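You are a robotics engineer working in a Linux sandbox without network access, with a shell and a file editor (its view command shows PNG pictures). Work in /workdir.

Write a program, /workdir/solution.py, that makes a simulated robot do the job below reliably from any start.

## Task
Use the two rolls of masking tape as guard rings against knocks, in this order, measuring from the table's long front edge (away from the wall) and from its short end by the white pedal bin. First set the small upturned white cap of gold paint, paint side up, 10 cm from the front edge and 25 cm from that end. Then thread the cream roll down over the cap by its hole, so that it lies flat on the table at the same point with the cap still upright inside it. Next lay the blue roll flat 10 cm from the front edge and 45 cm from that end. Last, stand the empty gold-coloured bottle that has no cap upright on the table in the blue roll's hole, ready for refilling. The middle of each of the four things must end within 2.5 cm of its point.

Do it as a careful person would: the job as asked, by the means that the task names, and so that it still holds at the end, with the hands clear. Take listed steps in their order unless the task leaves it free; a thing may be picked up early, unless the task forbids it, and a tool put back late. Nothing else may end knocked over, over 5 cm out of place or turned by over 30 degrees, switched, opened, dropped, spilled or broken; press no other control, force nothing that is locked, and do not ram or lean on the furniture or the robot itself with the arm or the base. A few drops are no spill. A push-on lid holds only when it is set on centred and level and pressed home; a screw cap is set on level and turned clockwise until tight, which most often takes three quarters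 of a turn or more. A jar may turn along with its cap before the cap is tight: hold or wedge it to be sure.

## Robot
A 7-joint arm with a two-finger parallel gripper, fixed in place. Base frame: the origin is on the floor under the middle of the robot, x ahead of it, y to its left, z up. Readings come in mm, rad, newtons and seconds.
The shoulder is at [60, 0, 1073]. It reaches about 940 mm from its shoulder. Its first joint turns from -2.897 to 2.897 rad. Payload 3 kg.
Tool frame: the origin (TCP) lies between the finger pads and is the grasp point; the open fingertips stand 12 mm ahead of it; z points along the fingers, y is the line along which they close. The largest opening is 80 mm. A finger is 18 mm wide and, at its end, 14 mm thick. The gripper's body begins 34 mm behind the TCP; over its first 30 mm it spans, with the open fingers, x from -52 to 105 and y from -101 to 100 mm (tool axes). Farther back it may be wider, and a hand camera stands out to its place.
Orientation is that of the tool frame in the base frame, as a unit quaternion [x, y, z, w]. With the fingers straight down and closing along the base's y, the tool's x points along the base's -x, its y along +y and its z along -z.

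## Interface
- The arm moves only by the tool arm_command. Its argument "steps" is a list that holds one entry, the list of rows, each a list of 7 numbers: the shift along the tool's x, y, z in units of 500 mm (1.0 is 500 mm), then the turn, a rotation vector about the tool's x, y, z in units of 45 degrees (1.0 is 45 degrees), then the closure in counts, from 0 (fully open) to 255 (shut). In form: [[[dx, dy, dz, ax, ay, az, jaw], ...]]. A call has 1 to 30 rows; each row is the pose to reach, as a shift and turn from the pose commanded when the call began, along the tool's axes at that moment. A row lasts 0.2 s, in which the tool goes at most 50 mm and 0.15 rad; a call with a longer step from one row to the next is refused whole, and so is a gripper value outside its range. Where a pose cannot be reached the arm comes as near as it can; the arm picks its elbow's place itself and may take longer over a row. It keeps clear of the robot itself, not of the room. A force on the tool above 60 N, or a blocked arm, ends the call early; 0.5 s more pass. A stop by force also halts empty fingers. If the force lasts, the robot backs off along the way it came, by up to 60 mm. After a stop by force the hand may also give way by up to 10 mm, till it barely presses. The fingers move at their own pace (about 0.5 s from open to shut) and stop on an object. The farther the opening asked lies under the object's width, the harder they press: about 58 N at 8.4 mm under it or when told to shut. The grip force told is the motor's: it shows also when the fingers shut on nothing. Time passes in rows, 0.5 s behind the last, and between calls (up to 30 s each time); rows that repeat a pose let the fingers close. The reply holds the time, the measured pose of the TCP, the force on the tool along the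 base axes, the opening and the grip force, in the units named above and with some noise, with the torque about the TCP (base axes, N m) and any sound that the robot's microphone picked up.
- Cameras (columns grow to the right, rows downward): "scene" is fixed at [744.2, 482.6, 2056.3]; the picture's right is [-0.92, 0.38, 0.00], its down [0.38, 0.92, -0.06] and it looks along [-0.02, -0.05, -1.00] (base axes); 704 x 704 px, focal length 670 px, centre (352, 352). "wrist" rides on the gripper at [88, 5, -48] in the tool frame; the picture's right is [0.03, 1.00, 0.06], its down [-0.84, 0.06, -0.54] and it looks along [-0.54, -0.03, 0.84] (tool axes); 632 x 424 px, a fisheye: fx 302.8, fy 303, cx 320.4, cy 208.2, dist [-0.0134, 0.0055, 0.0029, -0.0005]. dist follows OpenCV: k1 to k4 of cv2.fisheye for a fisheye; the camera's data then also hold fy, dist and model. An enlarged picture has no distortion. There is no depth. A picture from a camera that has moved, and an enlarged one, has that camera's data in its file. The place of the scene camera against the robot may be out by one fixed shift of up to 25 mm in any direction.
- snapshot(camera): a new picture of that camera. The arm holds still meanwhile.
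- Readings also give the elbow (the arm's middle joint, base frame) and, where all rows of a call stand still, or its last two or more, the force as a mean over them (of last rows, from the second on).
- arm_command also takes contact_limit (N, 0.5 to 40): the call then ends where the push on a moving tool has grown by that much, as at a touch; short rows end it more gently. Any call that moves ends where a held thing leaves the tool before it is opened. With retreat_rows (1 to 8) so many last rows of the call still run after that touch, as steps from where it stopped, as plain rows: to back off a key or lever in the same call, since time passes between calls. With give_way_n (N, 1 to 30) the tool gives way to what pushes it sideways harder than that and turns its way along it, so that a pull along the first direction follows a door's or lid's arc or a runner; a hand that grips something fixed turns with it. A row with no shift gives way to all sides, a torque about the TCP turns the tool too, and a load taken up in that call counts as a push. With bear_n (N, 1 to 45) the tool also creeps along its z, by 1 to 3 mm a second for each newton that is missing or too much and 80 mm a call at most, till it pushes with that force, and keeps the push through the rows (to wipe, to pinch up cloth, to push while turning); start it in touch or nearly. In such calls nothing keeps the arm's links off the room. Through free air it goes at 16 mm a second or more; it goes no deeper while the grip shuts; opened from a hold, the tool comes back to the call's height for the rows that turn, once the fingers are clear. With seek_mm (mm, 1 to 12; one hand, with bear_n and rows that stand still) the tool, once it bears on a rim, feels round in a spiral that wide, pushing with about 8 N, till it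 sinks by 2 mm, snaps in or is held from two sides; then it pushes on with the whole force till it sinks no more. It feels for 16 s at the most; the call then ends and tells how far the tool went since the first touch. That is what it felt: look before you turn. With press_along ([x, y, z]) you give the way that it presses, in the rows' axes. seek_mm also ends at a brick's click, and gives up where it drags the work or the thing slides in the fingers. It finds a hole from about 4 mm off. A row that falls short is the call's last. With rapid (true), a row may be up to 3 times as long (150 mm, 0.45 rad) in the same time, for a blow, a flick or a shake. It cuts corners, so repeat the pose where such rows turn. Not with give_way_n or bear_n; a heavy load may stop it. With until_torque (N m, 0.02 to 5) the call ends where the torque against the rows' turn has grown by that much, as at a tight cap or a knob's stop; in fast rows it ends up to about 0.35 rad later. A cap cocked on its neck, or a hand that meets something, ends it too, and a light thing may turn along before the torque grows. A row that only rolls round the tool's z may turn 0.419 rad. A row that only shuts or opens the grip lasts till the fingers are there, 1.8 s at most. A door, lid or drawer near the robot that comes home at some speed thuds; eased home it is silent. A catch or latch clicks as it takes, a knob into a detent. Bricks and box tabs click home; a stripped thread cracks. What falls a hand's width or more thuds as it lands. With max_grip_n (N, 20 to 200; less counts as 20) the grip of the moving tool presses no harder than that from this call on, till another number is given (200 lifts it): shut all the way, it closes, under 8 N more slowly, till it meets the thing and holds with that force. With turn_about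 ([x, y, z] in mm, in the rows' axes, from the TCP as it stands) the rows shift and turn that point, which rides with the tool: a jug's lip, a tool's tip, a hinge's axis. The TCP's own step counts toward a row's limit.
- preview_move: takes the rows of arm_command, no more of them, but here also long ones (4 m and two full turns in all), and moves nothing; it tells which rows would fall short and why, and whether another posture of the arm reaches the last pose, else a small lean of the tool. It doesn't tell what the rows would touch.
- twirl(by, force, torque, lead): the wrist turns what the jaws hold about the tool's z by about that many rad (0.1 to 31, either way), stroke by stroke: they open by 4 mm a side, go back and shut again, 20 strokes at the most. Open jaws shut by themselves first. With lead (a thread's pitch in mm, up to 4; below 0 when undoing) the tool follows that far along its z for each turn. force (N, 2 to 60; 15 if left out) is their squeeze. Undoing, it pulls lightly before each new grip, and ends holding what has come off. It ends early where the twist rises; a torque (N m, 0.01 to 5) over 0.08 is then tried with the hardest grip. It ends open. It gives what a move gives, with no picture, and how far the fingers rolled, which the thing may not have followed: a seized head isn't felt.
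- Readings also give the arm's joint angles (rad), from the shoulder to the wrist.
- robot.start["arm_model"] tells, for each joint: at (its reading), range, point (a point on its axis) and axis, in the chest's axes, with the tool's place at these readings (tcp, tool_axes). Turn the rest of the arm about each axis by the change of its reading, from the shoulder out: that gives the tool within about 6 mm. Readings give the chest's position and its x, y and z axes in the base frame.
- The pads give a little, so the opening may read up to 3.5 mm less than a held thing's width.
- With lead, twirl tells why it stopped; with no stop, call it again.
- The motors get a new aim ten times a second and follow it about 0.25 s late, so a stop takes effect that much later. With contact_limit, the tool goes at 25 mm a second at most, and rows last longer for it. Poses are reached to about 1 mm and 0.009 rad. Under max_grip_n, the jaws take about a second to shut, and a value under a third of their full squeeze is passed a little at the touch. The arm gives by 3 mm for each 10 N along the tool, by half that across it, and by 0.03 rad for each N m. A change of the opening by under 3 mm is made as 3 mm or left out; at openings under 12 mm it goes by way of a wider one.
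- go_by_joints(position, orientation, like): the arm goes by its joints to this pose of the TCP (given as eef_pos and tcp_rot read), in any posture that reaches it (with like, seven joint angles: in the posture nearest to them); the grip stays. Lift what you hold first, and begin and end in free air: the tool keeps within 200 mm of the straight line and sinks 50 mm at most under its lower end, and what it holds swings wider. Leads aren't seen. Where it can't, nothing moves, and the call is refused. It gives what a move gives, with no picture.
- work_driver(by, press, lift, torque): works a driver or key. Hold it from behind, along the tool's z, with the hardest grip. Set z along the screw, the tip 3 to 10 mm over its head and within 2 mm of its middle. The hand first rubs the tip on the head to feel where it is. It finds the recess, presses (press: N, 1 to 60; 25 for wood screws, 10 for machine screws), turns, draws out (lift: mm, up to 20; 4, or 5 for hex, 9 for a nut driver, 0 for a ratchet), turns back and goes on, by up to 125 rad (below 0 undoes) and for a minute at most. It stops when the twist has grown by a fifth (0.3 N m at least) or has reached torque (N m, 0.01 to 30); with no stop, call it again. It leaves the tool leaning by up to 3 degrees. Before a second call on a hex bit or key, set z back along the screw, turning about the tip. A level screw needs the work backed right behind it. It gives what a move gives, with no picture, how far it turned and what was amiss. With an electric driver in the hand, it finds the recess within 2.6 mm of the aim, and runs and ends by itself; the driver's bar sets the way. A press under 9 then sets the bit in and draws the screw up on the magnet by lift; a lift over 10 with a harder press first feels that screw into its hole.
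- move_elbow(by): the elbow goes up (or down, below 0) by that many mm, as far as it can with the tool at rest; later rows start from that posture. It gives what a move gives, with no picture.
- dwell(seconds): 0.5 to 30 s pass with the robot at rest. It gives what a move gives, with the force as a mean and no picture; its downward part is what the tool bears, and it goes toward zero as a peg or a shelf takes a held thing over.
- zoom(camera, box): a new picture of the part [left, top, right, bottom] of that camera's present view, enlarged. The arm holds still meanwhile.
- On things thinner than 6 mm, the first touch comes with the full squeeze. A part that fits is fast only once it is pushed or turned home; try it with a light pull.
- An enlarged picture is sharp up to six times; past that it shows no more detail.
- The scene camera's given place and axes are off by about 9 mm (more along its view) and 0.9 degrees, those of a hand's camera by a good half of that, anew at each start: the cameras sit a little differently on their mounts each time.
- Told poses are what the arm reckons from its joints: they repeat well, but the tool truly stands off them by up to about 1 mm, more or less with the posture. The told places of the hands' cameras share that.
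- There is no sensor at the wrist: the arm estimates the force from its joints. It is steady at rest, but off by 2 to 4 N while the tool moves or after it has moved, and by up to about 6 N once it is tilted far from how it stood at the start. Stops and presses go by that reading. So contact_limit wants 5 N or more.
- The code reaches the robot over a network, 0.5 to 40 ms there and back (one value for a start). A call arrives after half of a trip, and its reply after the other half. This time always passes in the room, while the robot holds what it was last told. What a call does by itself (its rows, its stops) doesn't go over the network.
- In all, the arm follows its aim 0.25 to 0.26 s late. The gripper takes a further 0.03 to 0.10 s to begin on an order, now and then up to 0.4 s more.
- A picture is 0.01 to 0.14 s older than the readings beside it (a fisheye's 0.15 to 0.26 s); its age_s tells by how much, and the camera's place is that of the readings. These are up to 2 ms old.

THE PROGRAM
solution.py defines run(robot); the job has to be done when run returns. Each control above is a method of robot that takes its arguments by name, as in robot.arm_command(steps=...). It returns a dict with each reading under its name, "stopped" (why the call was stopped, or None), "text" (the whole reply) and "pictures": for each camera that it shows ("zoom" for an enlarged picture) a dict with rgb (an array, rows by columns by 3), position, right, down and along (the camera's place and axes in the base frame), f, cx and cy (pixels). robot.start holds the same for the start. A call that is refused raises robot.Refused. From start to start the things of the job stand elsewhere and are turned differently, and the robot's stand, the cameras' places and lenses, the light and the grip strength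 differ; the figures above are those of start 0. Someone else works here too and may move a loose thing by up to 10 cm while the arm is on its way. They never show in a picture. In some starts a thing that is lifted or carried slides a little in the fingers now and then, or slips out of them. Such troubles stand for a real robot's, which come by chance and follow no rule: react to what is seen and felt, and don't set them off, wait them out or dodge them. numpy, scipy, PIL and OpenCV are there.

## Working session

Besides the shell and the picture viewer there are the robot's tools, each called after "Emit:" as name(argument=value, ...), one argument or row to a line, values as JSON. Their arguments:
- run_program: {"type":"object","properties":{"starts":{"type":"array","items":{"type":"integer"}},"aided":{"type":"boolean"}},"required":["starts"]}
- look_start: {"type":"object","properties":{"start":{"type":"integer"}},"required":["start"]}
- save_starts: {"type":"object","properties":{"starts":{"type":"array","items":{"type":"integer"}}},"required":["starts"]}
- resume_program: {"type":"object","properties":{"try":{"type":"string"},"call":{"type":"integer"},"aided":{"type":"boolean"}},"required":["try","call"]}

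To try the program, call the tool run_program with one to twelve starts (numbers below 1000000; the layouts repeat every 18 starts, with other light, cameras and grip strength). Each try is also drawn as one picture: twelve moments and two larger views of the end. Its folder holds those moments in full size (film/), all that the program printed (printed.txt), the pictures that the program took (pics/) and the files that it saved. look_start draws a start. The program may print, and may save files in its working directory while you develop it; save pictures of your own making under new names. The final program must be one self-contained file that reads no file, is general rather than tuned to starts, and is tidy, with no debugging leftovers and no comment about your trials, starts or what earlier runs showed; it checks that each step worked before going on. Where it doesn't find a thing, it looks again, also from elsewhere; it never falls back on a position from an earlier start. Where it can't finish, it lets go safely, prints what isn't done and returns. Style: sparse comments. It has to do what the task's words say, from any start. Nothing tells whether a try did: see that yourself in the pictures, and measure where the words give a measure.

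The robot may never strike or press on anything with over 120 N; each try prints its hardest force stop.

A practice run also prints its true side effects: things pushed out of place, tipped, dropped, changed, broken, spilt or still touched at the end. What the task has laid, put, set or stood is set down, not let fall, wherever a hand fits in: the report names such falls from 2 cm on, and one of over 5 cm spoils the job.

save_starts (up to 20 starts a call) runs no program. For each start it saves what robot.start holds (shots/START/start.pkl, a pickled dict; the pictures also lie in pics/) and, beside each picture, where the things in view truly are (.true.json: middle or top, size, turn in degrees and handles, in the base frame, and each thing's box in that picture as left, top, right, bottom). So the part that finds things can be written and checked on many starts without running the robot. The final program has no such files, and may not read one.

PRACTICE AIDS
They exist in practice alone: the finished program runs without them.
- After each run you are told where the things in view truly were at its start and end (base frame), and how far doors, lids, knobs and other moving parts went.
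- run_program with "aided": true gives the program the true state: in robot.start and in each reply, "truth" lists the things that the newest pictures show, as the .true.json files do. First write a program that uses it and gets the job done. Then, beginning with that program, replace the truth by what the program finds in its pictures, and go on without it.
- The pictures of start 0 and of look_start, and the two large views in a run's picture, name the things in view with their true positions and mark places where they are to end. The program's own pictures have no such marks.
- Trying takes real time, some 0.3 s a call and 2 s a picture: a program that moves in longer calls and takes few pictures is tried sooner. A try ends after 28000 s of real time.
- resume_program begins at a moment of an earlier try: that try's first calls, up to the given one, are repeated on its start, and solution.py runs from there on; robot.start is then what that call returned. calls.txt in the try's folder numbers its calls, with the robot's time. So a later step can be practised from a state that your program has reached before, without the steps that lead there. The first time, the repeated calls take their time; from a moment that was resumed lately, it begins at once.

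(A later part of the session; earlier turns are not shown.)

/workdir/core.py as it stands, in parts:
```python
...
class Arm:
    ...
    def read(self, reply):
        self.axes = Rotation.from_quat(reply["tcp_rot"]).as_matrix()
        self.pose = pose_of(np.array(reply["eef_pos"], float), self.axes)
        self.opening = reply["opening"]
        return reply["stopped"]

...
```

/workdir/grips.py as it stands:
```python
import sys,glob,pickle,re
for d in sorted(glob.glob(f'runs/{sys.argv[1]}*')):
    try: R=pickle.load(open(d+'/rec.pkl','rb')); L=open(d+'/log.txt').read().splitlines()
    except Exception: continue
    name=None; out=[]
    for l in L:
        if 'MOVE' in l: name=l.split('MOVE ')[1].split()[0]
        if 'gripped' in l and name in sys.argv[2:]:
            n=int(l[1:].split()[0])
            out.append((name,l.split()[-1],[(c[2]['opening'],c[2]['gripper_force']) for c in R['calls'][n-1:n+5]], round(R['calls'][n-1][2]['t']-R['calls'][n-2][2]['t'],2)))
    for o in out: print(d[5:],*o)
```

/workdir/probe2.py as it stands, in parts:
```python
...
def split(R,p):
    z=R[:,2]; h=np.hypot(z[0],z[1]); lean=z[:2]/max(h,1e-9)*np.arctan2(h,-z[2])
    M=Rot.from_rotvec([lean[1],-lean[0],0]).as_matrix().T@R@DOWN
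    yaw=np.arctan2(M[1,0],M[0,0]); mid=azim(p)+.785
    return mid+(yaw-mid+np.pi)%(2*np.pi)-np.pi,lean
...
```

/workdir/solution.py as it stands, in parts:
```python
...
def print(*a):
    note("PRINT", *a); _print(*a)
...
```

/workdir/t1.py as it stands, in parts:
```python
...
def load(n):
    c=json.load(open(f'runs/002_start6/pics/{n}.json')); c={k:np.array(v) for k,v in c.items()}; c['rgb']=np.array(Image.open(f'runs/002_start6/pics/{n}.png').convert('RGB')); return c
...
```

View /workdir/v/a.png

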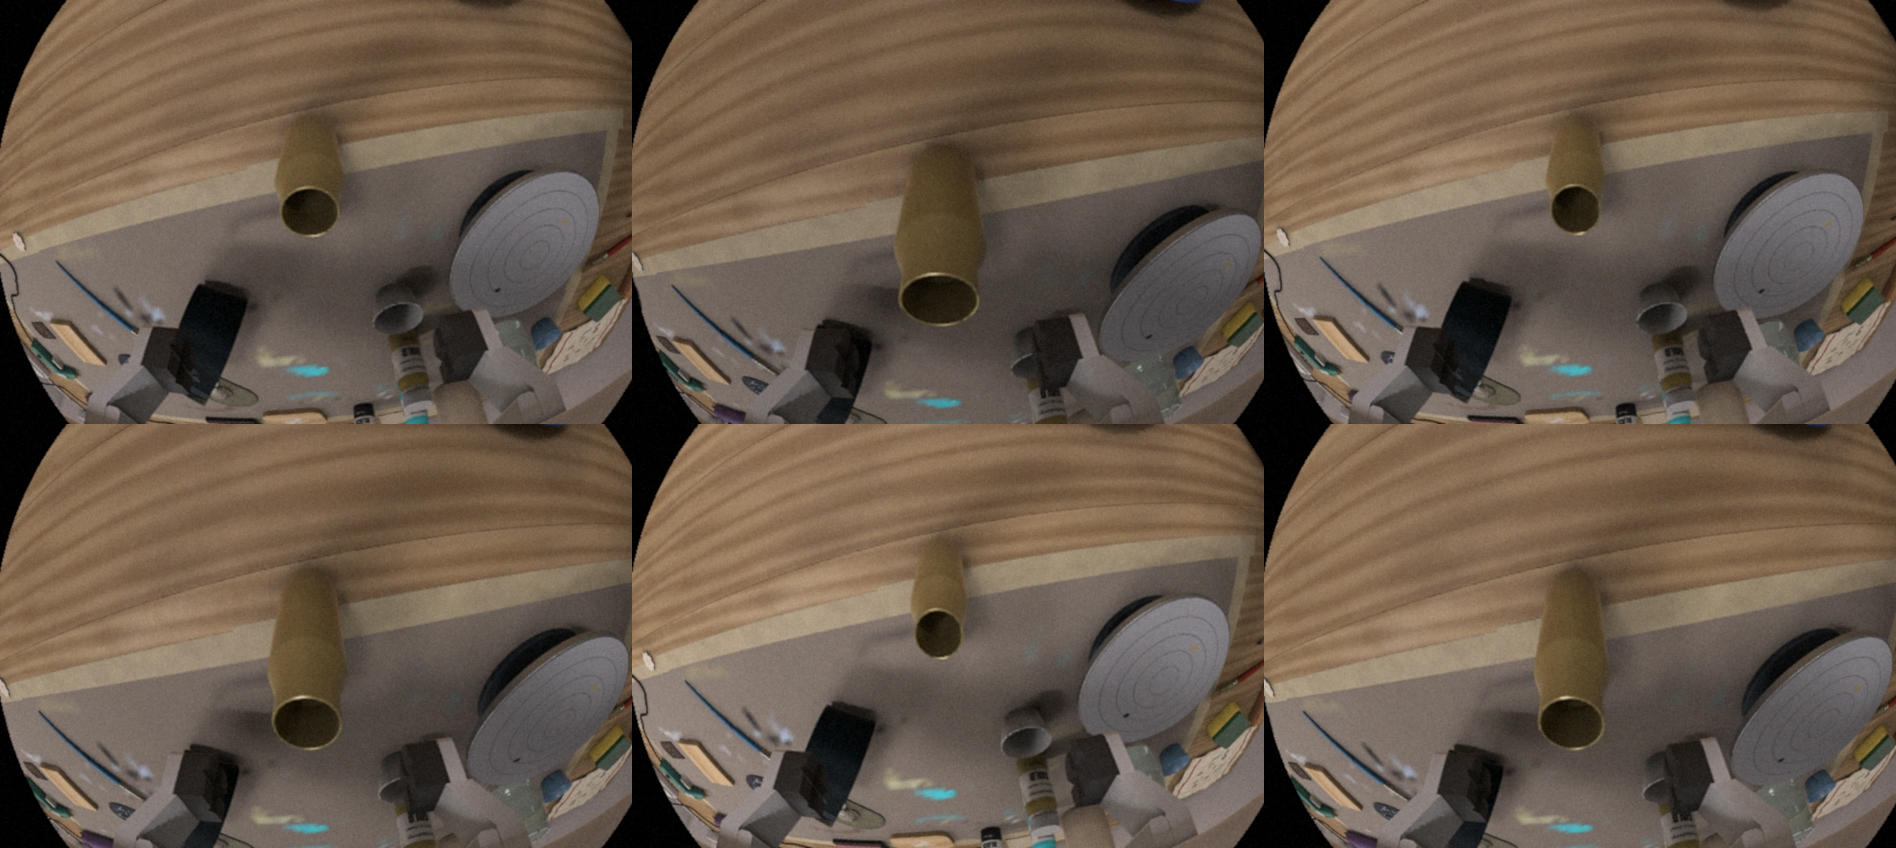

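```bash
cd /workdir && sed -i "s/for c in R\['calls'\]\[n-1:n+5\]\]/for c in R['calls'][n-1:n+5] if 'opening' in c[2]]/" grips.py && python grips.py 00 bottle; python grips.py 00 cap; python grips.py 006 cream blue
```

```text
004_start0 bottle 36.19 [(35.9, 16.6), (35.9, 17.4), (35.9, 16.7), (35.9, 17.1), (35.9, 16.5)] 2.5
005_start1 bottle 36.70 [(32.5, 18.9), (32.1, 17.6), (32.1, 17.6), (32.1, 17.8), (32.1, 17.4)] 2.4
005_start13 bottle 36.70 [(34.6, 21.7), (34.6, 22.2), (34.6, 21.9), (34.6, 21.8), (34.6, 21.9)] 1.3
005_start4 bottle 36.19 [(35.3, 15.8), (35.3, 15.7), (35.3, 15.8), (35.3, 15.6), (35.3, 15.8)] 2.6
005_start5 bottle 36.70 [(35.0, 16.2), (35.0, 16.4), (35.0, 16.3), (35.0, 16.6), (35.0, 16.7)] 2.5
005_start7 bottle 36.70 [(34.0, 21.4), (34.0, 20.6), (34.0, 20.8), (34.0, 20.5), (34.0, 21.1)] 1.4
005_start8 bottle 36.41 [(34.5, 17.5), (34.5, 17.4), (34.5, 17.5), (34.5, 17.1), (34.5, 17.9)] 1.9
006_start10 bottle 36.41 [(35.4, 16.3), (35.4, 16.2), (35.4, 16.3), (35.4, 16.4), (35.4, 16.2)] 2.6
006_start11 bottle 36.70 [(30.0, 14.7), (44.9, 0.1), (44.9, 0.0), (44.9, 0.1), (79.9, 0.1), (79.9, 0.0)] 1.7
006_start11 bottle 36.70 [(27.7, 15.4), (44.6, 0.1), (44.6, 0.1), (44.6, 0.0), (79.5, 0.0), (79.5, 0.0)] 1.7
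006_start12 bottle 37.00 [(35.2, 17.1), (35.2, 16.9), (35.2, 17.3), (35.2, 17.2), (35.2, 16.9)] 1.9
006_start14 bottle 37.00 [(35.3, 16.3), (35.3, 16.5), (35.3, 15.9), (35.3, 16.1), (35.3, 16.4)] 2.5
006_start15 bottle 36.70 [(33.1, 15.1), (31.9, 15.5), (31.7, 16.5), (31.7, 16.0), (31.7, 16.5)] 2.6
006_start16 bottle 36.48 [(34.5, 17.4), (34.5, 17.0), (34.5, 16.3), (34.5, 16.8), (34.5, 17.4)] 2.3
006_start17 bottle 36.70 [(36.1, 17.5), (36.1, 18.0), (35.9, 16.9), (35.5, 18.1), (35.5, 17.5)] 2.1
006_start2 bottle 36.70 [(35.5, 18.2), (35.5, 17.9), (35.5, 18.8), (35.5, 18.2), (35.5, 18.0)] 1.8
006_start3 bottle 37.00 [(35.5, 17.7), (35.5, 17.2), (35.5, 17.7), (35.5, 17.3), (35.5, 17.5)] 2.1
006_start31 bottle 36.11 [(34.7, 15.4), (34.7, 15.5), (34.7, 15.5), (34.7, 15.4), (34.7, 15.7)] 2.5
006_start6 bottle 36.70 [(35.9, 18.0), (35.9, 17.4), (35.9, 17.2), (35.9, 17.6), (35.9, 17.9)] 2.6
006_start9 bottle 36.48 [(35.6, 16.0), (35.6, 16.0), (35.6, 15.7), (35.6, 15.6), (35.6, 15.9)] 2.5
004_start0 cap 32.74 [(31.6, 16.5), (31.6, 16.1), (31.6, 16.4), (31.6, 15.9), (31.6, 16.4)] 2.5
005_start1 cap 33.53 [(31.8, 16.6), (31.8, 16.9), (31.8, 16.4), (31.8, 16.6), (31.8, 16.5)] 2.3
005_start13 cap 33.26 [(31.9, 21.7), (31.9, 22.1), (31.9, 21.7), (31.9, 22.3), (31.9, 21.5)] 1.3
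005_start4 cap 33.00 [(31.6, 16.3), (31.6, 16.0), (31.6, 15.9), (31.6, 15.8), (31.6, 15.5)] 2.5
005_start5 cap 33.46 [(31.7, 17.9), (31.7, 17.7), (31.7, 17.5), (31.7, 17.5), (31.7, 16.9)] 2.9
005_start7 cap 33.00 [(31.7, 21.1), (31.7, 21.0), (31.7, 20.9), (31.7, 21.4), (31.7, 20.5)] 1.4
005_start8 cap 33.26 [(31.5, 17.8), (31.5, 17.6), (31.5, 17.5), (31.5, 18.0), (31.5, 17.8)] 1.9
006_start10 cap 33.26 [(30.9, 16.9), (30.9, 16.4), (30.9, 16.5), (30.9, 17.6), (30.9, 16.9)] 2.5
006_start11 cap 33.26 [(31.7, 18.8), (31.7, 18.9), (31.7, 18.7), (31.7, 18.8), (31.7, 17.9)] 1.8
006_start12 cap 33.20 [(31.7, 19.3), (31.7, 19.4), (31.7, 19.3), (31.7, 19.7), (31.7, 19.3)] 1.9
006_start14 cap 33.26 [(31.1, 17.1), (31.1, 17.0), (30.5, 17.7), (30.5, 18.2), (30.8, 17.8)] 2.6
006_start15 cap 33.26 [(31.2, 16.8), (31.2, 16.1), (31.2, 16.2), (31.2, 16.9), (31.2, 16.5)] 2.5
006_start16 cap 33.73 [(31.2, 16.8), (31.2, 16.7), (30.8, 17.9), (30.8, 17.2), (30.8, 16.9)] 2.3
006_start17 cap 33.53 [(31.5, 17.6), (31.5, 17.8), (31.5, 17.4), (31.5, 17.9), (31.5, 17.8)] 2.1
006_start2 cap 33.00 [(31.7, 19.8), (31.7, 19.3), (31.4, 18.3), (31.4, 18.8), (31.4, 19.1)] 1.7
006_start3 cap 33.53 [(31.8, 17.7), (31.8, 17.1), (31.8, 17.3), (31.8, 17.3), (31.8, 17.1)] 1.9
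006_start31 cap 33.00 [(31.6, 16.8), (31.6, 15.8), (31.2, 15.9), (31.2, 15.6), (31.2, 15.8)] 2.5
006_start6 cap 33.00 [(31.9, 15.9), (31.9, 16.4), (31.9, 15.6), (31.9, 17.6), (31.9, 18.0)] 2.6
006_start9 cap 33.00 [(31.9, 16.5), (31.9, 16.7), (31.7, 16.5), (31.7, 16.6), (31.7, 16.7)] 2.6
006_start10 cream 19.57 [(16.7, 33.6), (16.7, 34.0), (16.7, 34.4), (16.7, 35.3), (16.7, 33.8)] 2.4
006_start10 blue 19.57 [(16.7, 31.1), (16.7, 31.2), (16.7, 31.6), (16.7, 31.3), (16.7, 30.7)] 2.2
006_start11 cream 17.86 [(18.2, 25.2), (18.2, 25.2), (0.0, 19.4), (0.0, 19.9), (0.0, 19.8), (79.5, 0.0)] 1.3
006_start11 cream 17.86 [(16.2, 25.3), (16.2, 25.1), (16.2, 25.1), (16.2, 25.2), (16.2, 25.1)] 1.3
006_start11 blue 17.86 [(17.5, 24.8), (17.5, 24.4), (17.5, 25.2), (17.5, 24.8), (17.5, 25.0)] 1.4
006_start12 cream 18.01 [(17.6, 33.5), (17.6, 34.0), (17.6, 34.2), (17.6, 33.4), (17.6, 33.8)] 1.3
006_start12 blue 17.86 [(15.6, 34.1), (15.6, 34.3), (15.4, 33.7), (15.4, 34.0), (15.4, 34.5)] 1.3
006_start14 cream 18.43 [(16.2, 37.6), (16.2, 37.2), (16.0, 37.1), (16.0, 36.6), (16.0, 36.8)] 1.9
006_start14 blue 18.28 [(17.9, 38.4), (17.9, 37.6), (17.9, 37.3), (17.9, 37.7), (17.9, 38.3)] 1.7
006_start15 cream 17.56 [(17.8, 32.5), (17.8, 32.7), (17.5, 32.6), (17.5, 32.8), (17.5, 32.5)] 1.8
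006_start15 blue 17.40 [(15.4, 34.7), (15.4, 36.1), (15.4, 35.2), (15.4, 35.0), (15.4, 34.8)] 1.9
006_start16 cream 17.40 [(16.8, 39.6), (16.8, 39.8), (16.8, 33.1), (16.8, 33.2), (16.8, 33.0)] 1.7
006_start16 blue 17.25 [(16.8, 32.7), (16.8, 32.8), (16.8, 33.3), (16.8, 32.5), (16.8, 33.0)] 1.9
006_start17 cream 17.86 [(16.2, 36.9), (16.2, 37.1), (16.2, 36.7), (16.2, 36.5), (16.2, 36.8)] 1.3
006_start17 blue 17.71 [(16.8, 37.1), (16.8, 36.9), (16.8, 37.2), (16.2, 36.9), (16.0, 36.4)] 1.3
006_start2 cream 19.87 [(17.7, 25.4), (17.1, 25.0), (0.0, 19.6), (0.0, 19.2), (0.0, 19.5), (80.0, 0.1)] 1.3
006_start2 cream 19.87 [(19.8, 25.2), (19.8, 24.8), (19.8, 25.4), (19.8, 24.8), (19.8, 25.2)] 1.3
006_start2 blue 19.72 [(16.9, 25.2), (16.9, 24.8), (16.9, 25.5), (16.9, 24.8), (16.9, 25.2)] 1.3
006_start3 cream 19.57 [(19.4, 37.5), (19.4, 37.1), (19.4, 36.9), (19.4, 37.1), (19.4, 36.8)] 1.3
006_start3 blue 19.57 [(16.7, 36.8), (16.7, 36.8), (16.7, 37.1), (16.7, 36.7), (16.7, 36.8)] 1.3
006_start31 cream 19.42 [(19.5, 37.3), (19.5, 37.0), (0.0, 34.9), (0.0, 34.5), (0.0, 34.3), (80.0, 0.1)] 1.9
006_start31 blue 19.27 [(17.9, 36.0), (17.6, 34.8), (0.0, 29.0), (0.0, 29.6), (0.0, 29.4), (80.0, 0.1)] 1.8
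006_start31 blue 19.27 [(16.8, 38.4), (16.8, 38.3), (0.0, 25.1), (0.0, 24.5), (0.0, 24.7), (80.0, 0.2)] 1.7
006_start31 blue 19.27 [(19.1, 36.3), (19.1, 36.7), (19.1, 36.1), (19.1, 36.4), (19.1, 35.9)] 1.7
006_start6 cream 19.27 [(18.4, 36.2), (3.5, 0.0), (0.0, 41.0), (0.0, 41.5), (79.4, 0.1), (79.4, 0.2)] 1.9
006_start6 cream 19.27 [(18.1, 36.0), (18.1, 35.9), (18.1, 35.9), (18.1, 36.2), (18.1, 36.1)] 1.9
006_start6 blue 19.15 [(17.0, 35.1), (17.0, 35.7), (17.0, 35.2), (17.0, 35.3), (17.0, 35.4)] 1.9
006_start9 cream 18.85 [(18.9, 34.6), (18.9, 34.5), (18.9, 34.3), (18.9, 34.7), (18.9, 34.3)] 1.9
006_start9 blue 18.85 [(18.5, 38.7), (18.5, 38.0), (18.3, 38.3), (18.3, 38.9), (18.3, 38.3)] 1.7
```

```bash
cd /workdir && sed -n 116,122p runs/006_start11/calls.txt | cut -c1-150; cat > probe3.py <<'E'
def run(robot):
    def go(w, **k):
        r = robot.arm_command(steps=[[[0,0,0,0,0,0,255*(1-w/80)]]*3], **k)
        return r
    print(robot.start["opening"])
    for w in (38,37.5,37.2,36.9,36.6,36.3,36,35.7,35.4,35,34.5,36.3,36,35.7):
        go(44, max_grip_n=20)
        r = go(w, max_grip_n=20); r2 = robot.dwell(seconds=2)
        print(w, r["opening"], r["gripper_force"], r2["opening"], r2["gripper_force"], r.get("heard"), r["t"])
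    go(50)
E
cp probe3.py solution.py
```

```text
116 201.6 s arm_command
117 201.6 s snapshot
118 205.0 s arm_command
119 206.7 s arm_command
120 208.1 s arm_command
121 209.8 s arm_command
122 210.9 s arm_command
```

Emit:
resume_program(
  try="006_start11",
  call=118,
  aided=true,
)

```text
start 11: the program ran to its end; ended at 276 s after 43 calls; force stops 0; side effects: spent bottle broken; the hand isn't clear of spent bottle; picture: runs/007_start11/film.png
truly, at the start (base frame, mm): upturned cap of gold paint middle [547.0, 417.0, 776.0], turned -179.0 degrees; bare front strip top [815.0, 421.0, 766.0], turned 2.0 degrees; masking tape middle [189.0, 489.0, 778.0], turned -63.0 degrees; masking tape middle [716.0, 422.0, 778.0], turned 159.0 degrees; empty uncapped paint bottle middle [618.0, 530.0, 814.0], turned 71.0 degrees
truly, at the end (base frame, mm): upturned cap of gold paint middle [277.0, 382.0, 776.0], turned -163.0 degrees; masking tape middle [271.0, 382.0, 778.0], turned -36.0 degrees; masking tape middle [482.0, 383.0, 778.0], turned 159.0 degrees; empty uncapped paint bottle middle [618.0, 530.0, 814.0], turned 72.0 degrees; white mixing cup middle [570.0, 709.0, 783.0], turned 43.0 degrees; turntable plate middle [444.0, 647.0, 809.0], turned to 0.0 degrees (shut 0.0, open 360.0); turntable stand middle [444.0, 647.0, 783.0], turned 5.0 degrees; black timer case middle [760.0, 689.0, 810.0], turned -37.0 degrees; gold paint bottle middle [561.0, 786.0, 814.0], turned -12.0 degrees; gold paint bottle cap middle [561.0, 786.0, 858.0], turned -12.0 degrees; small blue brush middle [917.0, 681.0, 770.0], turned 116.0 degrees; rinse jar middle [423.0, 841.0, 811.0], turned -54.0 degrees; cream rosette middle [1034.0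, 555.0, 769.0], turned 19.0 degrees; winged plaque middle [843.0, 900.0, 774.0], turned 32.0 degrees; blue mixing cup middle [337.0, 866.0, 783.0], turned 31.0 degrees
truly, parts that move: turntable plate turns from 0 (shut) to 360 (open) degrees: 0 at the start, 0 to 0 on the way, 0 at the end
56.8
38 38.3 0.1 38.3 0.0 None 207.7
37.5 37.3 0.1 37.3 0.0 None 212.4
37.2 37.3 0.1 37.3 0.0 None 217.6
36.9 37.3 0.0 37.3 0.1 None 222.3
36.6 37.0 1.6 37.0 1.7 None 227.5
36.3 37.0 2.1 37.0 2.1 None 232.4
36 36.6 1.5 36.6 2.6 None 237.4
35.7 36.3 1.9 36.3 2.5 None 242.3
35.4 31.4 14.5 35.3 0.1 crack 247.2
35 36.3 0.1 36.3 0.1 None 252.0
34.5 35.0 0.0 35.0 0.0 None 257.2
36.3 36.0 0.0 36.0 0.1 None 262.3
36 36.0 0.2 36.0 0.0 None 267.5
35.7 36.0 0.0 36.0 0.0 None 272.4
```

```bash
cd /workdir && cat > probe3.py <<'E'
def run(robot):
    def go(w, dz=0, **k):
        r = robot.arm_command(steps=[[[0,0,dz/500*i/3,0,0,0,255*(1-w/80)] for i in (1,2,3)]], **k)
        print(w, dz, r["opening"], r["gripper_force"], r.get("heard"), r["t"], r["eef_pos"], r["stopped"])
        return r
    go(44, -31.5, max_grip_n=20)
    go(33)
    go(0, max_grip_n=20)
    for _ in range(3):
        r2 = robot.dwell(seconds=2); print(r2["opening"], r2["gripper_force"], r2.get("heard"))
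    robot.snapshot(camera="wrist")
    go(0, -20); go(0, 20)
    go(50)
    go(50, -40)
    robot.snapshot(camera="wrist")
E
cp probe3.py solution.py
```

```text
(no output)
```

Emit:
resume_program(
  try="006_start11",
  call=118,
  aided=true,
)

```text
start 11: the program ran to its end; ended at 221 s after 12 calls; force stops 0; side effects: spent bottle broken; picture: runs/008_start11/film.png
truly, at the start (base frame, mm): upturned cap of gold paint middle [547.0, 417.0, 776.0], turned -179.0 degrees; bare front strip top [815.0, 421.0, 766.0], turned 2.0 degrees; masking tape middle [189.0, 489.0, 778.0], turned -63.0 degrees; masking tape middle [716.0, 422.0, 778.0], turned 159.0 degrees; empty uncapped paint bottle middle [618.0, 530.0, 814.0], turned 71.0 degrees
truly, at the end (base frame, mm): upturned cap of gold paint middle [277.0, 382.0, 776.0], turned -163.0 degrees; bare front strip top [815.0, 421.0, 766.0], turned 2.0 degrees; masking tape middle [271.0, 382.0, 778.0], turned -36.0 degrees; masking tape middle [482.0, 383.0, 778.0], turned 159.0 degrees; empty uncapped paint bottle middle [619.0, 530.0, 814.0], turned 71.0 degrees; white mixing cup middle [570.0, 709.0, 783.0], turned 43.0 degrees; turntable plate middle [444.0, 647.0, 809.0], turned to 0.0 degrees (shut 0.0, open 360.0); black timer case middle [760.0, 689.0, 810.0], turned -37.0 degrees; turntable stand middle [444.0, 647.0, 783.0], turned 5.0 degrees; gold paint bottle cap middle [561.0, 786.0, 858.0], turned -12.0 degrees; gold paint bottle middle [561.0, 786.0, 814.0], turned -12.0 degrees; small blue brush middle [917.0, 681.0, 770.0], turned 116.0 degrees; rinse jar middle [423.0, 841.0, 811.0], turned -54.0 degrees; turquoise paint bottle cap middle [550.0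, 943.0, 858.0], turned -19.0 degrees; turquoise paint bottle middle [550.0, 943.0, 814.0], turned -19.0 degrees; cream rosette middle [1034.0, 555.0, 769.0], turned 19.0 degrees
truly, parts that move: turntable plate turns from 0 (shut) to 360 (open) degrees: 0 at the start, 0 to 0 on the way, 0 at the end
44 -31.5 44.6 0.0 None 206.1 [617.6, 531.2, 862.5] None
33 0 32.3 0.0 None 207.4 [617.8, 531.3, 862.9] None
0 0 21.8 19.1 crack 208.8 [617.8, 531.2, 863.0] None
20.5 15.0 None
20.5 15.7 None
20.5 15.0 None
0 -20 20.5 15.3 None 217.4 [617.6, 531.1, 883.1] None
0 20 20.5 14.9 None 218.6 [617.7, 531.3, 863.4] None
50 0 50.5 0.0 None 219.9 [617.8, 531.3, 863.4] None
50 -40 50.5 0.0 None 221.0 [617.8, 530.9, 902.9] None
```

```bash
cd /workdir && ls runs | tail -5 && cat > probe3.py <<'E'
import numpy as np
def run(robot):
    def go(c, dz=0, n=3, **k):
        r = robot.arm_command(steps=[[[0,0,dz/500*i/n,0,0,0,c] for i in range(1,n+1)]], **k)
        return r
    go(74, -100)
    print("free air, from 8 mm wider")
    print([(round(80*(1-c/255),2), (go(c-25) and go(c))["opening"]) for c in range(130,146)])
    print("free air, same target again")
    print([(go(115) and go(140))["opening"] for c in range(8)])
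    print("free air, from 3.5 mm wider")
    print([(round(80*(1-c/255),2), (go(c-11) and go(c))["opening"]) for c in range(130,146)])
    print("free air, small steps")
    go(100); go(125)
    print([(round(80*(1-c/255),2), go(c)["opening"]) for c in range(125,152)])
    print("free air, ramp within a call")
    out=[]
    for c in range(136,144):
        go(110)
        out.append((round(80*(1-c/255),2), robot.arm_command(steps=[[[0,0,0,0,0,0,float(x)] for x in np.linspace(110,c,10)]])["opening"]))
    print(out)
    print("free air, max grip 200, from 8 mm wider")
    go(100, max_grip_n=200)
    print([(round(80*(1-c/255),2), (go(c-25) and go(c))["opening"]) for c in range(130,146)])
E
cp probe3.py solution.py
```

```text
006_start31
006_start6
006_start9
007_start11
008_start11
```

Emit:
resume_program(
  try="006_start11",
  call=118,
  aided=true,
)

```text
start 11: the program ran to its end; ended at 410 s after 159 calls; force stops 0; side effects: none; picture: runs/009_start11/film.png
truly, at the start (base frame, mm): upturned cap of gold paint middle [547.0, 417.0, 776.0], turned -179.0 degrees; bare front strip top [815.0, 421.0, 766.0], turned 2.0 degrees; masking tape middle [189.0, 489.0, 778.0], turned -63.0 degrees; masking tape middle [716.0, 422.0, 778.0], turned 159.0 degrees; empty uncapped paint bottle middle [618.0, 530.0, 814.0], turned 71.0 degrees
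truly, at the end (base frame, mm): upturned cap of gold paint middle [277.0, 382.0, 776.0], turned -163.0 degrees; bare front strip top [815.0, 421.0, 766.0], turned 2.0 degrees; masking tape middle [271.0, 382.0, 778.0], turned -36.0 degrees; masking tape middle [482.0, 383.0, 778.0], turned 159.0 degrees; empty uncapped paint bottle middle [618.0, 530.0, 814.0], turned 71.0 degrees; white mixing cup middle [570.0, 709.0, 783.0], turned 43.0 degrees; turntable plate middle [444.0, 647.0, 809.0], turned to 0.0 degrees (shut 0.0, open 360.0); black timer case middle [760.0, 689.0, 810.0], turned -37.0 degrees; turntable stand middle [444.0, 647.0, 783.0], turned 5.0 degrees; gold paint bottle cap middle [561.0, 786.0, 858.0], turned -12.0 degrees; gold paint bottle middle [561.0, 786.0, 814.0], turned -12.0 degrees; small blue brush middle [917.0, 681.0, 770.0], turned 116.0 degrees; rinse jar middle [423.0, 841.0, 811.0], turned -54.0 degrees; turquoise paint bottle cap middle [550.0, 943.0, 858.0], turned -19.0 degrees; turquoise paint bottle middle [550.0, 943.0, 814.0], turned -19.0 degrees; cream rosette middle [1034.0, 555.0, 769.0], turned 19.0 degrees
truly, parts that move: turntable plate turns from 0 (shut) to 360 (open) degrees: 0 at the start, 0 to 0 on the way, 0 at the end
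free air, from 8 mm wider
[(39.22, 38.9), (38.9, 38.9), (38.59, 38.9), (38.27, 38.0), (37.96, 38.0), (37.65, 38.0), (37.33, 38.0), (37.02, 37.0), (36.71, 37.0), (36.39, 37.0), (36.08, 35.6), (35.76, 35.6), (35.45, 35.6), (35.14, 34.6), (34.82, 34.6), (34.51, 34.6)]
free air, same target again
[35.6, 35.6, 35.6, 35.6, 35.6, 35.6, 35.6, 35.6]
free air, from 3.5 mm wider
[(39.22, 38.9), (38.9, 38.9), (38.59, 38.9), (38.27, 38.0), (37.96, 38.0), (37.65, 38.0), (37.33, 38.0), (37.02, 37.0), (36.71, 37.0), (36.39, 37.0), (36.08, 35.6), (35.76, 35.6), (35.45, 35.6), (35.14, 34.6), (34.82, 34.6), (34.51, 34.6)]
free air, small steps
[(40.78, 40.9), (40.47, 40.9), (40.16, 40.9), (39.84, 40.9), (39.53, 40.9), (39.22, 40.9), (38.9, 38.0), (38.59, 38.0), (38.27, 38.0), (37.96, 38.0), (37.65, 38.0), (37.33, 38.0), (37.02, 38.0), (36.71, 38.0), (36.39, 38.0), (36.08, 38.0), (35.76, 34.6), (35.45, 34.6), (35.14, 34.6), (34.82, 34.6), (34.51, 34.6), (34.2, 34.6), (33.88, 34.6), (33.57, 34.6), (33.25, 34.6), (32.94, 34.6), (32.63, 31.7)]
free air, ramp within a call
[(37.33, 37.0), (37.02, 37.0), (36.71, 37.0), (36.39, 37.0), (36.08, 37.0), (35.76, 37.0), (35.45, 37.0), (35.14, 37.0)]
free air, max grip 200, from 8 mm wider
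[(39.22, 38.9), (38.9, 38.9), (38.59, 38.9), (38.27, 38.0), (37.96, 38.0), (37.65, 38.0), (37.33, 38.0), (37.02, 37.0), (36.71, 37.0), (36.39, 37.0), (36.08, 35.6), (35.76, 35.6), (35.45, 35.6), (35.14, 34.6), (34.82, 34.6), (34.51, 34.6)]
```

```bash
cd /workdir && python - <<'E'
import glob,pickle
for d in sorted(glob.glob('runs/00[456]*')):
    R=pickle.load(open(d+'/rec.pkl','rb')); last=0; op=80; out=[]
    for k,kw,o in R['calls'][:135]:
        if k!='arm_command': continue
        j=kw['steps'][0][-1][6]
        if j!=last and j<255: out.append(f"{op}>{80*(1-j/255):.1f}={o['opening']}")
        last=j; op=o['opening']
    print(d[5:],' '.join(out))
E
```

```text
004_start0 80.0>52.7=53.0 31.6>40.7=40.6 40.6>80.0=79.6 79.6>39.0=40.6 18.7>27.0=26.5 26.5>80.0=80.0 80.0>38.8=38.6 0.4>80.0=80.0 80.0>38.8=39.0 17.2>26.8=26.9 26.9>80.0=80.0 80.0>56.2=55.8 35.9>44.2=44.1 44.1>80.0=80.0
005_start1 80.0>30.0=29.6 29.6>80.0=80.0 80.0>53.5=54.0 31.8>41.5=41.8 41.8>80.0=79.8 79.8>39.3=38.8 17.6>27.3=27.6 27.6>80.0=80.0 80.0>39.3=38.9 18.7>27.3=27.7 27.7>80.0=80.0 80.0>56.7=57.0 32.1>44.7=45.1 45.1>80.0=80.0
005_start13 80.2>30.0=30.0 30.0>80.0=80.2 80.2>53.3=52.8 31.9>41.3=41.8 41.8>80.0=79.8 79.8>38.7=38.8 19.0>26.7=27.0 27.0>80.0=80.2 80.2>38.6=38.0 16.0>26.6=26.2 26.2>80.0=80.2
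005_start4 79.9>30.0=29.5 29.5>80.0=79.7 79.7>53.0=52.6 31.6>41.0=40.7 40.7>80.0=79.7 79.7>39.0=40.7 18.9>27.0=26.7 26.7>80.0=79.9 79.9>38.8=39.1 16.2>26.8=27.3 27.3>80.0=79.8 79.8>56.2=55.9 35.3>44.2=44.2 44.2>80.0=79.9
005_start5 80.0>30.0=30.4 30.4>80.0=80.0 80.0>53.5=53.0 31.7>41.5=41.7 41.7>80.0=79.8 79.8>39.8=40.8 18.6>27.8=27.6 27.6>80.0=79.8 79.8>39.7=39.8 18.7>27.7=27.7 27.7>80.0=79.9 79.9>56.7=57.0 35.0>44.7=45.0 45.0>80.0=80.0
005_start7 80.0>30.0=30.0 30.0>80.0=79.6 79.6>53.0=52.5 31.7>41.0=40.7 40.7>80.0=79.8 79.8>38.4=38.0 18.1>26.4=26.0 26.0>80.0=79.6 79.6>38.4=38.6 16.2>26.4=26.0 26.0>80.0=79.8 79.8>56.7=56.9 34.0>44.7=45.1 45.1>80.0=80.0
005_start8 80.0>30.0=30.1 30.1>80.0=79.8 79.8>53.3=53.8 31.5>41.3=41.6 41.6>80.0=79.6 79.6>38.6=38.6 17.9>26.6=26.9 26.9>80.0=79.8 79.8>38.4=38.4 18.4>26.4=26.2 26.2>80.0=80.0 80.0>56.4=55.9 34.5>44.4=44.6 44.6>80.0=79.6
006_start10 79.9>30.0=30.3 30.3>80.0=79.9 79.9>53.3=53.0 30.9>41.3=41.1 41.1>80.0=79.9 79.9>39.6=41.1 16.7>27.6=27.9 27.9>80.0=79.9 79.9>39.6=39.8 16.7>27.6=27.9 27.9>80.0=79.9 79.9>56.4=55.8 35.4>44.4=44.2 44.2>80.0=79.9
006_start11 79.9>30.0=30.4 30.4>80.0=79.5 79.5>53.3=53.5 31.7>41.3=41.6 41.6>80.0=79.5 79.5>37.9=39.6 0.0>80.0=79.5 79.5>37.9=38.0 16.2>25.9=26.1 26.1>80.0=79.9 79.9>37.9=37.6 17.5>25.9=25.4 25.4>80.0=79.9 79.9>56.7=56.8 30.0>44.7=44.9 44.9>80.0=79.9 79.9>56.7=56.4 27.7>44.7=44.6
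006_start12 80.1>30.0=29.5 29.5>80.0=80.1 80.1>53.2=53.0 31.7>41.2=41.8 41.8>80.0=79.6 79.6>38.0=38.1 17.6>26.0=25.7 25.7>80.0=80.1 80.1>37.9=38.1 15.4>25.9=25.5 25.5>80.0=80.1 80.1>57.0=57.0 35.2>45.0=45.1 45.1>80.0=80.1
006_start14 80.1>30.0=29.7 29.7>80.0=80.1 80.1>53.3=52.9 30.8>41.3=41.7 41.7>80.0=79.8 79.8>38.4=37.5 16.0>26.4=26.0 26.0>80.0=80.1 80.1>38.3=37.8 17.9>26.3=26.0 26.0>80.0=80.1 80.1>57.0=57.1 35.3>45.0=45.4 45.4>80.0=80.1
006_start15 79.9>30.0=30.0 30.0>80.0=79.9 79.9>53.3=53.0 31.2>41.3=41.3 41.3>80.0=79.9 79.9>37.6=37.9 37.9>80.0=79.9 79.9>37.6=37.2 17.5>25.6=25.7 25.7>80.0=79.9 79.9>37.4=37.0 15.4>25.4=25.2 25.2>80.0=79.7 79.7>56.7=55.7 31.7>44.7=44.6 44.6>80.0=79.7
006_start16 80.0>30.0=29.5 29.5>80.0=80.0 80.0>53.7=54.0 30.8>41.7=41.8 41.8>80.0=79.8 79.8>37.4=36.8 16.8>25.4=25.8 25.8>80.0=80.0 80.0>37.3=37.0 16.8>25.3=25.8 25.8>80.0=79.8 79.8>56.5=57.0 34.5>44.5=44.5 44.5>80.0=79.5
006_start17 80.0>30.0=30.4 30.4>80.0=80.0 80.0>53.5=54.0 31.5>41.5=41.6 41.6>80.0=79.6 79.6>37.9=37.6 16.2>25.9=26.0 26.0>80.0=80.0 80.0>37.7=37.4 16.0>25.7=25.8 25.8>80.0=80.0 80.0>56.7=56.9 35.5>44.7=44.3 44.3>80.0=80.0
006_start2 80.0>30.0=30.0 30.0>80.0=80.0 80.0>53.0=53.0 31.4>41.0=41.4 41.4>80.0=80.0 80.0>39.9=40.1 0.0>80.0=80.0 80.0>39.9=40.1 19.8>27.9=27.7 27.7>80.0=80.0 80.0>39.7=40.1 16.9>27.7=27.9 27.9>80.0=80.0 80.0>56.7=57.0 35.5>44.7=44.6 44.6>80.0=79.6
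006_start3 80.1>30.0=30.4 30.4>80.0=80.1 80.1>53.5=54.1 31.8>41.5=41.8 41.8>80.0=79.7 79.7>39.6=39.8 19.4>27.6=27.4 27.4>80.0=80.1 80.1>39.6=40.0 16.7>27.6=27.7 27.7>80.0=80.1 80.1>57.0=57.0 35.5>45.0=45.6 45.6>80.0=79.6
006_start31 80.0>30.0=30.0 30.0>80.0=79.6 79.6>53.0=52.6 31.2>41.0=41.3 41.3>80.0=80.0 80.0>39.4=41.0 0.0>80.0=80.0 80.0>39.3=39.0 0.0>80.0=80.0 80.0>39.3=39.0 0.0>80.0=80.0 80.0>39.3=39.4 19.1>27.3=27.3 27.3>80.0=79.6
006_start6 79.9>30.0=29.7 29.7>80.0=79.9 79.9>53.0=52.9 31.9>41.0=40.8 40.8>80.0=79.9 79.9>39.3=40.8 0.0>80.0=79.4 79.4>39.3=39.4 18.1>27.3=27.3 27.3>80.0=79.9 79.9>39.2=38.9 17.0>27.2=27.0 27.0>80.0=79.9 79.9>56.7=57.0 35.9>44.7=44.8 44.8>80.0=79.9
006_start9 80.1>30.0=29.9 29.9>80.0=80.1 80.1>53.0=53.0 31.7>41.0=40.7 40.7>80.0=79.6 79.6>38.8=38.9 18.9>26.8=26.8 26.8>80.0=80.1 80.1>38.8=38.9 18.3>26.8=27.3 27.3>80.0=79.9 79.9>56.5=55.9 35.6>44.5=44.7 44.7>80.0=79.6
```

```bash
cd /workdir && cat > probe3.py <<'E'
def run(robot):
    def go(w, n=1, **k):
        r = robot.arm_command(steps=[[[0,0,0,0,0,0,255*(1-w/80)]]*n], **k)
        return r
    for w in (38,37,36,35,34.5,34,33.5,33,37,36,35):
        a = go(44, max_grip_n=200)
        r = go(w); r2 = robot.dwell(seconds=0.5); r3 = robot.dwell(seconds=2)
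        print(a["opening"], w, [(x["opening"], x["gripper_force"], x.get("heard")) for x in (r,r2,r3)], round(r["t"]-a["t"],1))
    go(50); robot.arm_command(steps=[[[0,0,-0.09,0,0,0,90]]])
E
cp probe3.py solution.py
```

```text
(no output)
```

Emit:
resume_program(
  try="006_start11",
  call=118,
  aided=true,
)

```text
start 11: the program ran to its end; ended at 266 s after 46 calls; force stops 0; side effects: spent bottle broken; the hand isn't clear of spent bottle; picture: runs/010_start11/film.png
truly, at the start (base frame, mm): upturned cap of gold paint middle [547.0, 417.0, 776.0], turned -179.0 degrees; bare front strip top [815.0, 421.0, 766.0], turned 2.0 degrees; masking tape middle [189.0, 489.0, 778.0], turned -63.0 degrees; masking tape middle [716.0, 422.0, 778.0], turned 159.0 degrees; empty uncapped paint bottle middle [618.0, 530.0, 814.0], turned 71.0 degrees
truly, at the end (base frame, mm): upturned cap of gold paint middle [277.0, 382.0, 776.0], turned -163.0 degrees; bare front strip top [815.0, 421.0, 766.0], turned 2.0 degrees; masking tape middle [271.0, 382.0, 778.0], turned -36.0 degrees; masking tape middle [482.0, 383.0, 778.0], turned 159.0 degrees; empty uncapped paint bottle middle [618.0, 530.0, 814.0], turned 71.0 degrees; white mixing cup middle [570.0, 709.0, 783.0], turned 43.0 degrees; turntable plate middle [444.0, 647.0, 809.0], turned to 0.0 degrees (shut 0.0, open 360.0); turntable stand middle [444.0, 647.0, 783.0], turned 5.0 degrees; black timer case middle [760.0, 689.0, 810.0], turned -37.0 degrees; gold paint bottle cap middle [561.0, 786.0, 858.0], turned -12.0 degrees; gold paint bottle middle [561.0, 786.0, 814.0], turned -12.0 degrees; small blue brush middle [917.0, 681.0, 770.0], turned 116.0 degrees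; rinse jar middle [423.0, 841.0, 811.0], turned -54.0 degrees; turquoise paint bottle middle [550.0, 943.0, 814.0], turned -19.0 degrees; cream rosette middle [1034.0, 555.0, 769.0], turned 19.0 degrees; winged plaque middle [843.0, 900.0, 774.0], turned 32.0 degrees
truly, parts that move: turntable plate turns from 0 (shut) to 360 (open) degrees: 0 at the start, 0 to 0 on the way, 0 at the end
43.9 38 [(38.0, 0.1, None), (38.0, 0.0, None), (38.0, 0.0, None)] 0.9
43.9 37 [(37.0, 0.4, None), (37.0, 0.2, None), (37.0, 0.8, None)] 0.7
43.9 36 [(36.6, 1.1, None), (36.6, 0.9, None), (36.6, 1.5, None)] 0.8
43.6 35 [(35.6, 2.6, None), (35.6, 2.9, None), (35.6, 3.2, None)] 0.9
43.9 34.5 [(35.3, 4.9, None), (35.3, 4.1, None), (35.3, 4.5, None)] 0.7
44.2 34 [(35.3, 5.4, None), (35.3, 5.3, None), (35.3, 5.1, None)] 1.7
44.2 33.5 [(35.0, 6.6, None), (35.0, 6.5, None), (35.0, 5.7, None)] 0.9
43.9 33 [(34.6, 7.6, None), (34.6, 8.1, None), (34.6, 7.8, None)] 0.7
44.6 37 [(37.0, 0.6, None), (37.0, 0.5, None), (37.0, 0.7, None)] 0.7
43.9 36 [(36.6, 1.2, None), (36.6, 1.7, None), (36.6, 1.4, None)] 0.9
44.6 35 [(35.3, 0.0, 'crack'), (35.3, 0.1, None), (35.3, 0.1, None)] 1.8
```

```bash
cd /workdir && python - <<'E'
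import glob,pickle,numpy as np
from scipy.spatial.transform import Rotation
rows=[]
for d in sorted(glob.glob('runs/00[456]*')):
    R=pickle.load(open(d+'/rec.pkl','rb')); L=open(d+'/log.txt').read().splitlines(); name=None
    b=[t for c in [R['start']]+[c[2] for c in R['calls']] for t in c.get('truth',[]) if 'empty' in t['name']][0]
    for l in L:
        if 'MOVE' in l: name=l.split('MOVE ')[1].split()[0]
        if 'gripped' in l and name=='bottle':
            n=int(l[1:].split()[0]); o=R['calls'][n-1][2]; A=Rotation.from_quat(o['tcp_rot']).as_matrix()
            rel=(np.degrees(np.arctan2(A[1,1],A[0,1]))-b['yaw'])%180
            rows.append((round(rel),d[5:],o['opening'],o['gripper_force'],b['size'],round(b['foot_top_z'][1]-o['eef_pos'][2],1),np.round((np.array(b['centre'])-o['eef_pos'])@A,1),round(np.degrees(np.arccos(-A[2,2])))))
            break
for r in sorted(rows,key=lambda r:r[0]): print(*r)
E
```

```text
1 005_start1 32.5 18.9 [37.0, 37.0, 96.0] 26.7 [ 3.4  1.  21.1] 12
1 006_start14 35.3 16.3 [37.0, 37.0, 96.0] 29.4 [-0.4 -0.6 18.6] 0
22 006_start9 35.6 16.0 [37.0, 37.0, 96.0] 30.6 [ 2.9  0.4 17.4] 0
29 005_start4 35.3 15.8 [37.0, 37.0, 96.0] 32.5 [ 1.2 -1.2 15.5] 0
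52 006_start6 35.9 18.0 [37.0, 37.0, 96.0] 29.9 [ 1.5 -0.2 18.1] 0
65 006_start16 34.5 17.4 [37.0, 37.0, 96.0] 25.7 [11.  -0.8 19.5] 24
73 004_start0 35.9 16.6 [37.0, 37.0, 96.0] 34.3 [ 0.4  0.1 13.7] 1
86 006_start3 35.5 17.7 [37.0, 37.0, 96.0] 29.3 [-0.3  1.2 18.7] 0
98 005_start7 34.0 21.4 [37.0, 37.0, 96.0] 26.4 [11.1 -1.2 18.5] 33
103 006_start11 30.0 14.7 [37.0, 37.0, 96.0] 31.5 [ 0.6 -0.7 17.5] 0
104 006_start12 35.2 17.1 [37.0, 37.0, 96.0] 29.1 [-1.4  1.6 18.9] 0
118 006_start10 35.4 16.3 [37.0, 37.0, 96.0] 31.6 [ 1.4  1.3 16.4] 0
120 006_start15 33.1 15.1 [37.0, 37.0, 96.0] 30.5 [-2.  -0.6 17.5] 0
141 005_start13 34.6 21.7 [37.0, 37.0, 96.0] 31.0 [-1.2 -1.3 17. ] 0
142 006_start31 34.7 15.4 [37.0, 37.0, 96.0] 31.7 [ 0.6 -0.3 16.3] 0
149 006_start2 35.5 18.2 [37.0, 37.0, 96.0] 30.9 [ 2.3 -0.7 17.1] 0
153 006_start17 36.1 17.5 [37.0, 37.0, 96.0] 30.5 [ 0.1 -0.8 17.5] 0
154 005_start5 35.0 16.2 [37.0, 37.0, 96.0] 31.0 [ 0.2  0.4 17. ] 0
170 005_start8 34.5 17.5 [37.0, 37.0, 96.0] 31.5 [ 0.8 -0.2 16.5] 0
```

```bash
cd /workdir && for d in 006_start6 006_start15 005_start1 006_start2 005_start13; do echo $d $(grep "at grasp" runs/$d/log.txt | tail -1); done; cat > probe3.py <<'E'
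def run(robot):
    def go(w, n=1, **k):
        r = robot.arm_command(steps=[[[0,0,0,0,0,0,255*(1-w/80)]]*n], **k)
        return r
    for w in (38,37,36,35,34.5,34,33.5,33,37,36,35,35,35,34,34,34,32,31,30,28,26):
        a = go(44, max_grip_n=200)
        r = go(w); r2 = robot.dwell(seconds=0.5); r3 = robot.dwell(seconds=2)
        print(a["opening"], w, [(x["opening"], x["gripper_force"], x.get("heard")) for x in (r,r2,r3)], round(r["t"]-a["t"],1))
        if any(x.get("heard") for x in (r,r2,r3)): break
    go(50); robot.arm_command(steps=[[[0,0,-0.09,0,0,0,90]]])
E
cp probe3.py solution.py
```

```text
006_start6 [121 28] at grasp [ 0.03 0.5 0.27 -0. 0. 0. ] 57.00
006_start15 [113 30] at grasp [-0.55 0.13 -0.03 -0. -0.01 -0. ] 55.70
005_start1 [102 26] at grasp [ 0.58 0.26 0.53 -0. 0. 0. ] 57.00
006_start2 [118 29] at grasp [-0.54 0.03 -0.43 -0. 0. 0. ] 57.00
005_start13 [240 45] at grasp [-0.28 -0.4 -0.43 -0. -0. 0. ] 57.00
```

Emit:
resume_program(
  try="006_start15",
  call=113,
)

```text
start 15: the program ran to its end; ended at 239 s after 22 calls; force stops 0; side effects: spent bottle broken; the hand isn't clear of spent bottle; picture: runs/011_start15/film.png
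truly, at the start (base frame, mm): upturned cap of gold paint middle [621.0, 353.0, 770.0], turned -149.0 degrees; bare front strip top [901.0, 352.0, 761.0], turned -5.0 degrees; masking tape middle [222.0, 489.0, 773.0], turned -42.0 degrees; masking tape middle [768.0, 393.0, 773.0], turned 73.0 degrees; empty uncapped paint bottle middle [446.0, 510.0, 809.0], turned 63.0 degrees
truly, at the end (base frame, mm): upturned cap of gold paint middle [372.0, 368.0, 770.0], turned -150.0 degrees; bare front strip top [901.0, 352.0, 761.0], turned -5.0 degrees; masking tape middle [362.0, 367.0, 773.0], turned -44.0 degrees; masking tape middle [570.0, 354.0, 773.0], turned 72.0 degrees; empty uncapped paint bottle middle [445.0, 509.0, 809.0], turned 64.0 degrees; turntable plate middle [557.0, 633.0, 804.0], turned to 0.0 degrees (shut 0.0, open 360.0); wooden stir stick middle [324.0, 598.0, 762.0], turned 33.0 degrees; turntable stand middle [557.0, 633.0, 778.0], turned -20.0 degrees; fine black brush middle [314.0, 671.0, 764.0], turned -12.0 degrees; stubby yellow brush middle [245.0, 606.0, 767.0], turned 23.0 degrees; rinse jar middle [559.0, 768.0, 806.0], turned 39.0 degrees; blue mixing cup middle [440.0, 789.0, 777.0], turned -19.0 degrees; wide red brush middle [268.0, 736.0, 766.0], turned -2.0 degrees; white mixing cup middle [715.0, 647.0, 777.0], turned -46.0 degrees; gold paint bottle cap middle [677.0, 748.0, 853.0], turned 14.0 degrees; gold paint bottle middle [677.0, 748.0, 809.0], turned 14.0 degrees
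truly, parts that move: turntable plate turns from 0 (shut) to 360 (open) degrees: 0 at the start, 0 to 0 on the way, 0 at the end
43.7 38 [(37.7, 0.0, None), (37.7, 0.0, None), (37.7, 0.1, None)] 0.7
43.7 37 [(36.7, 0.1, None), (36.7, 0.0, None), (36.7, 0.1, None)] 0.9
43.7 36 [(36.0, 2.0, None), (36.0, 1.4, None), (36.0, 1.4, None)] 0.9
43.9 35 [(35.5, 3.3, None), (35.5, 3.2, None), (35.5, 3.9, None)] 0.9
43.7 34.5 [(34.3, 0.1, 'crack'), (34.3, 0.1, None), (34.3, 0.1, None)] 1.2
```

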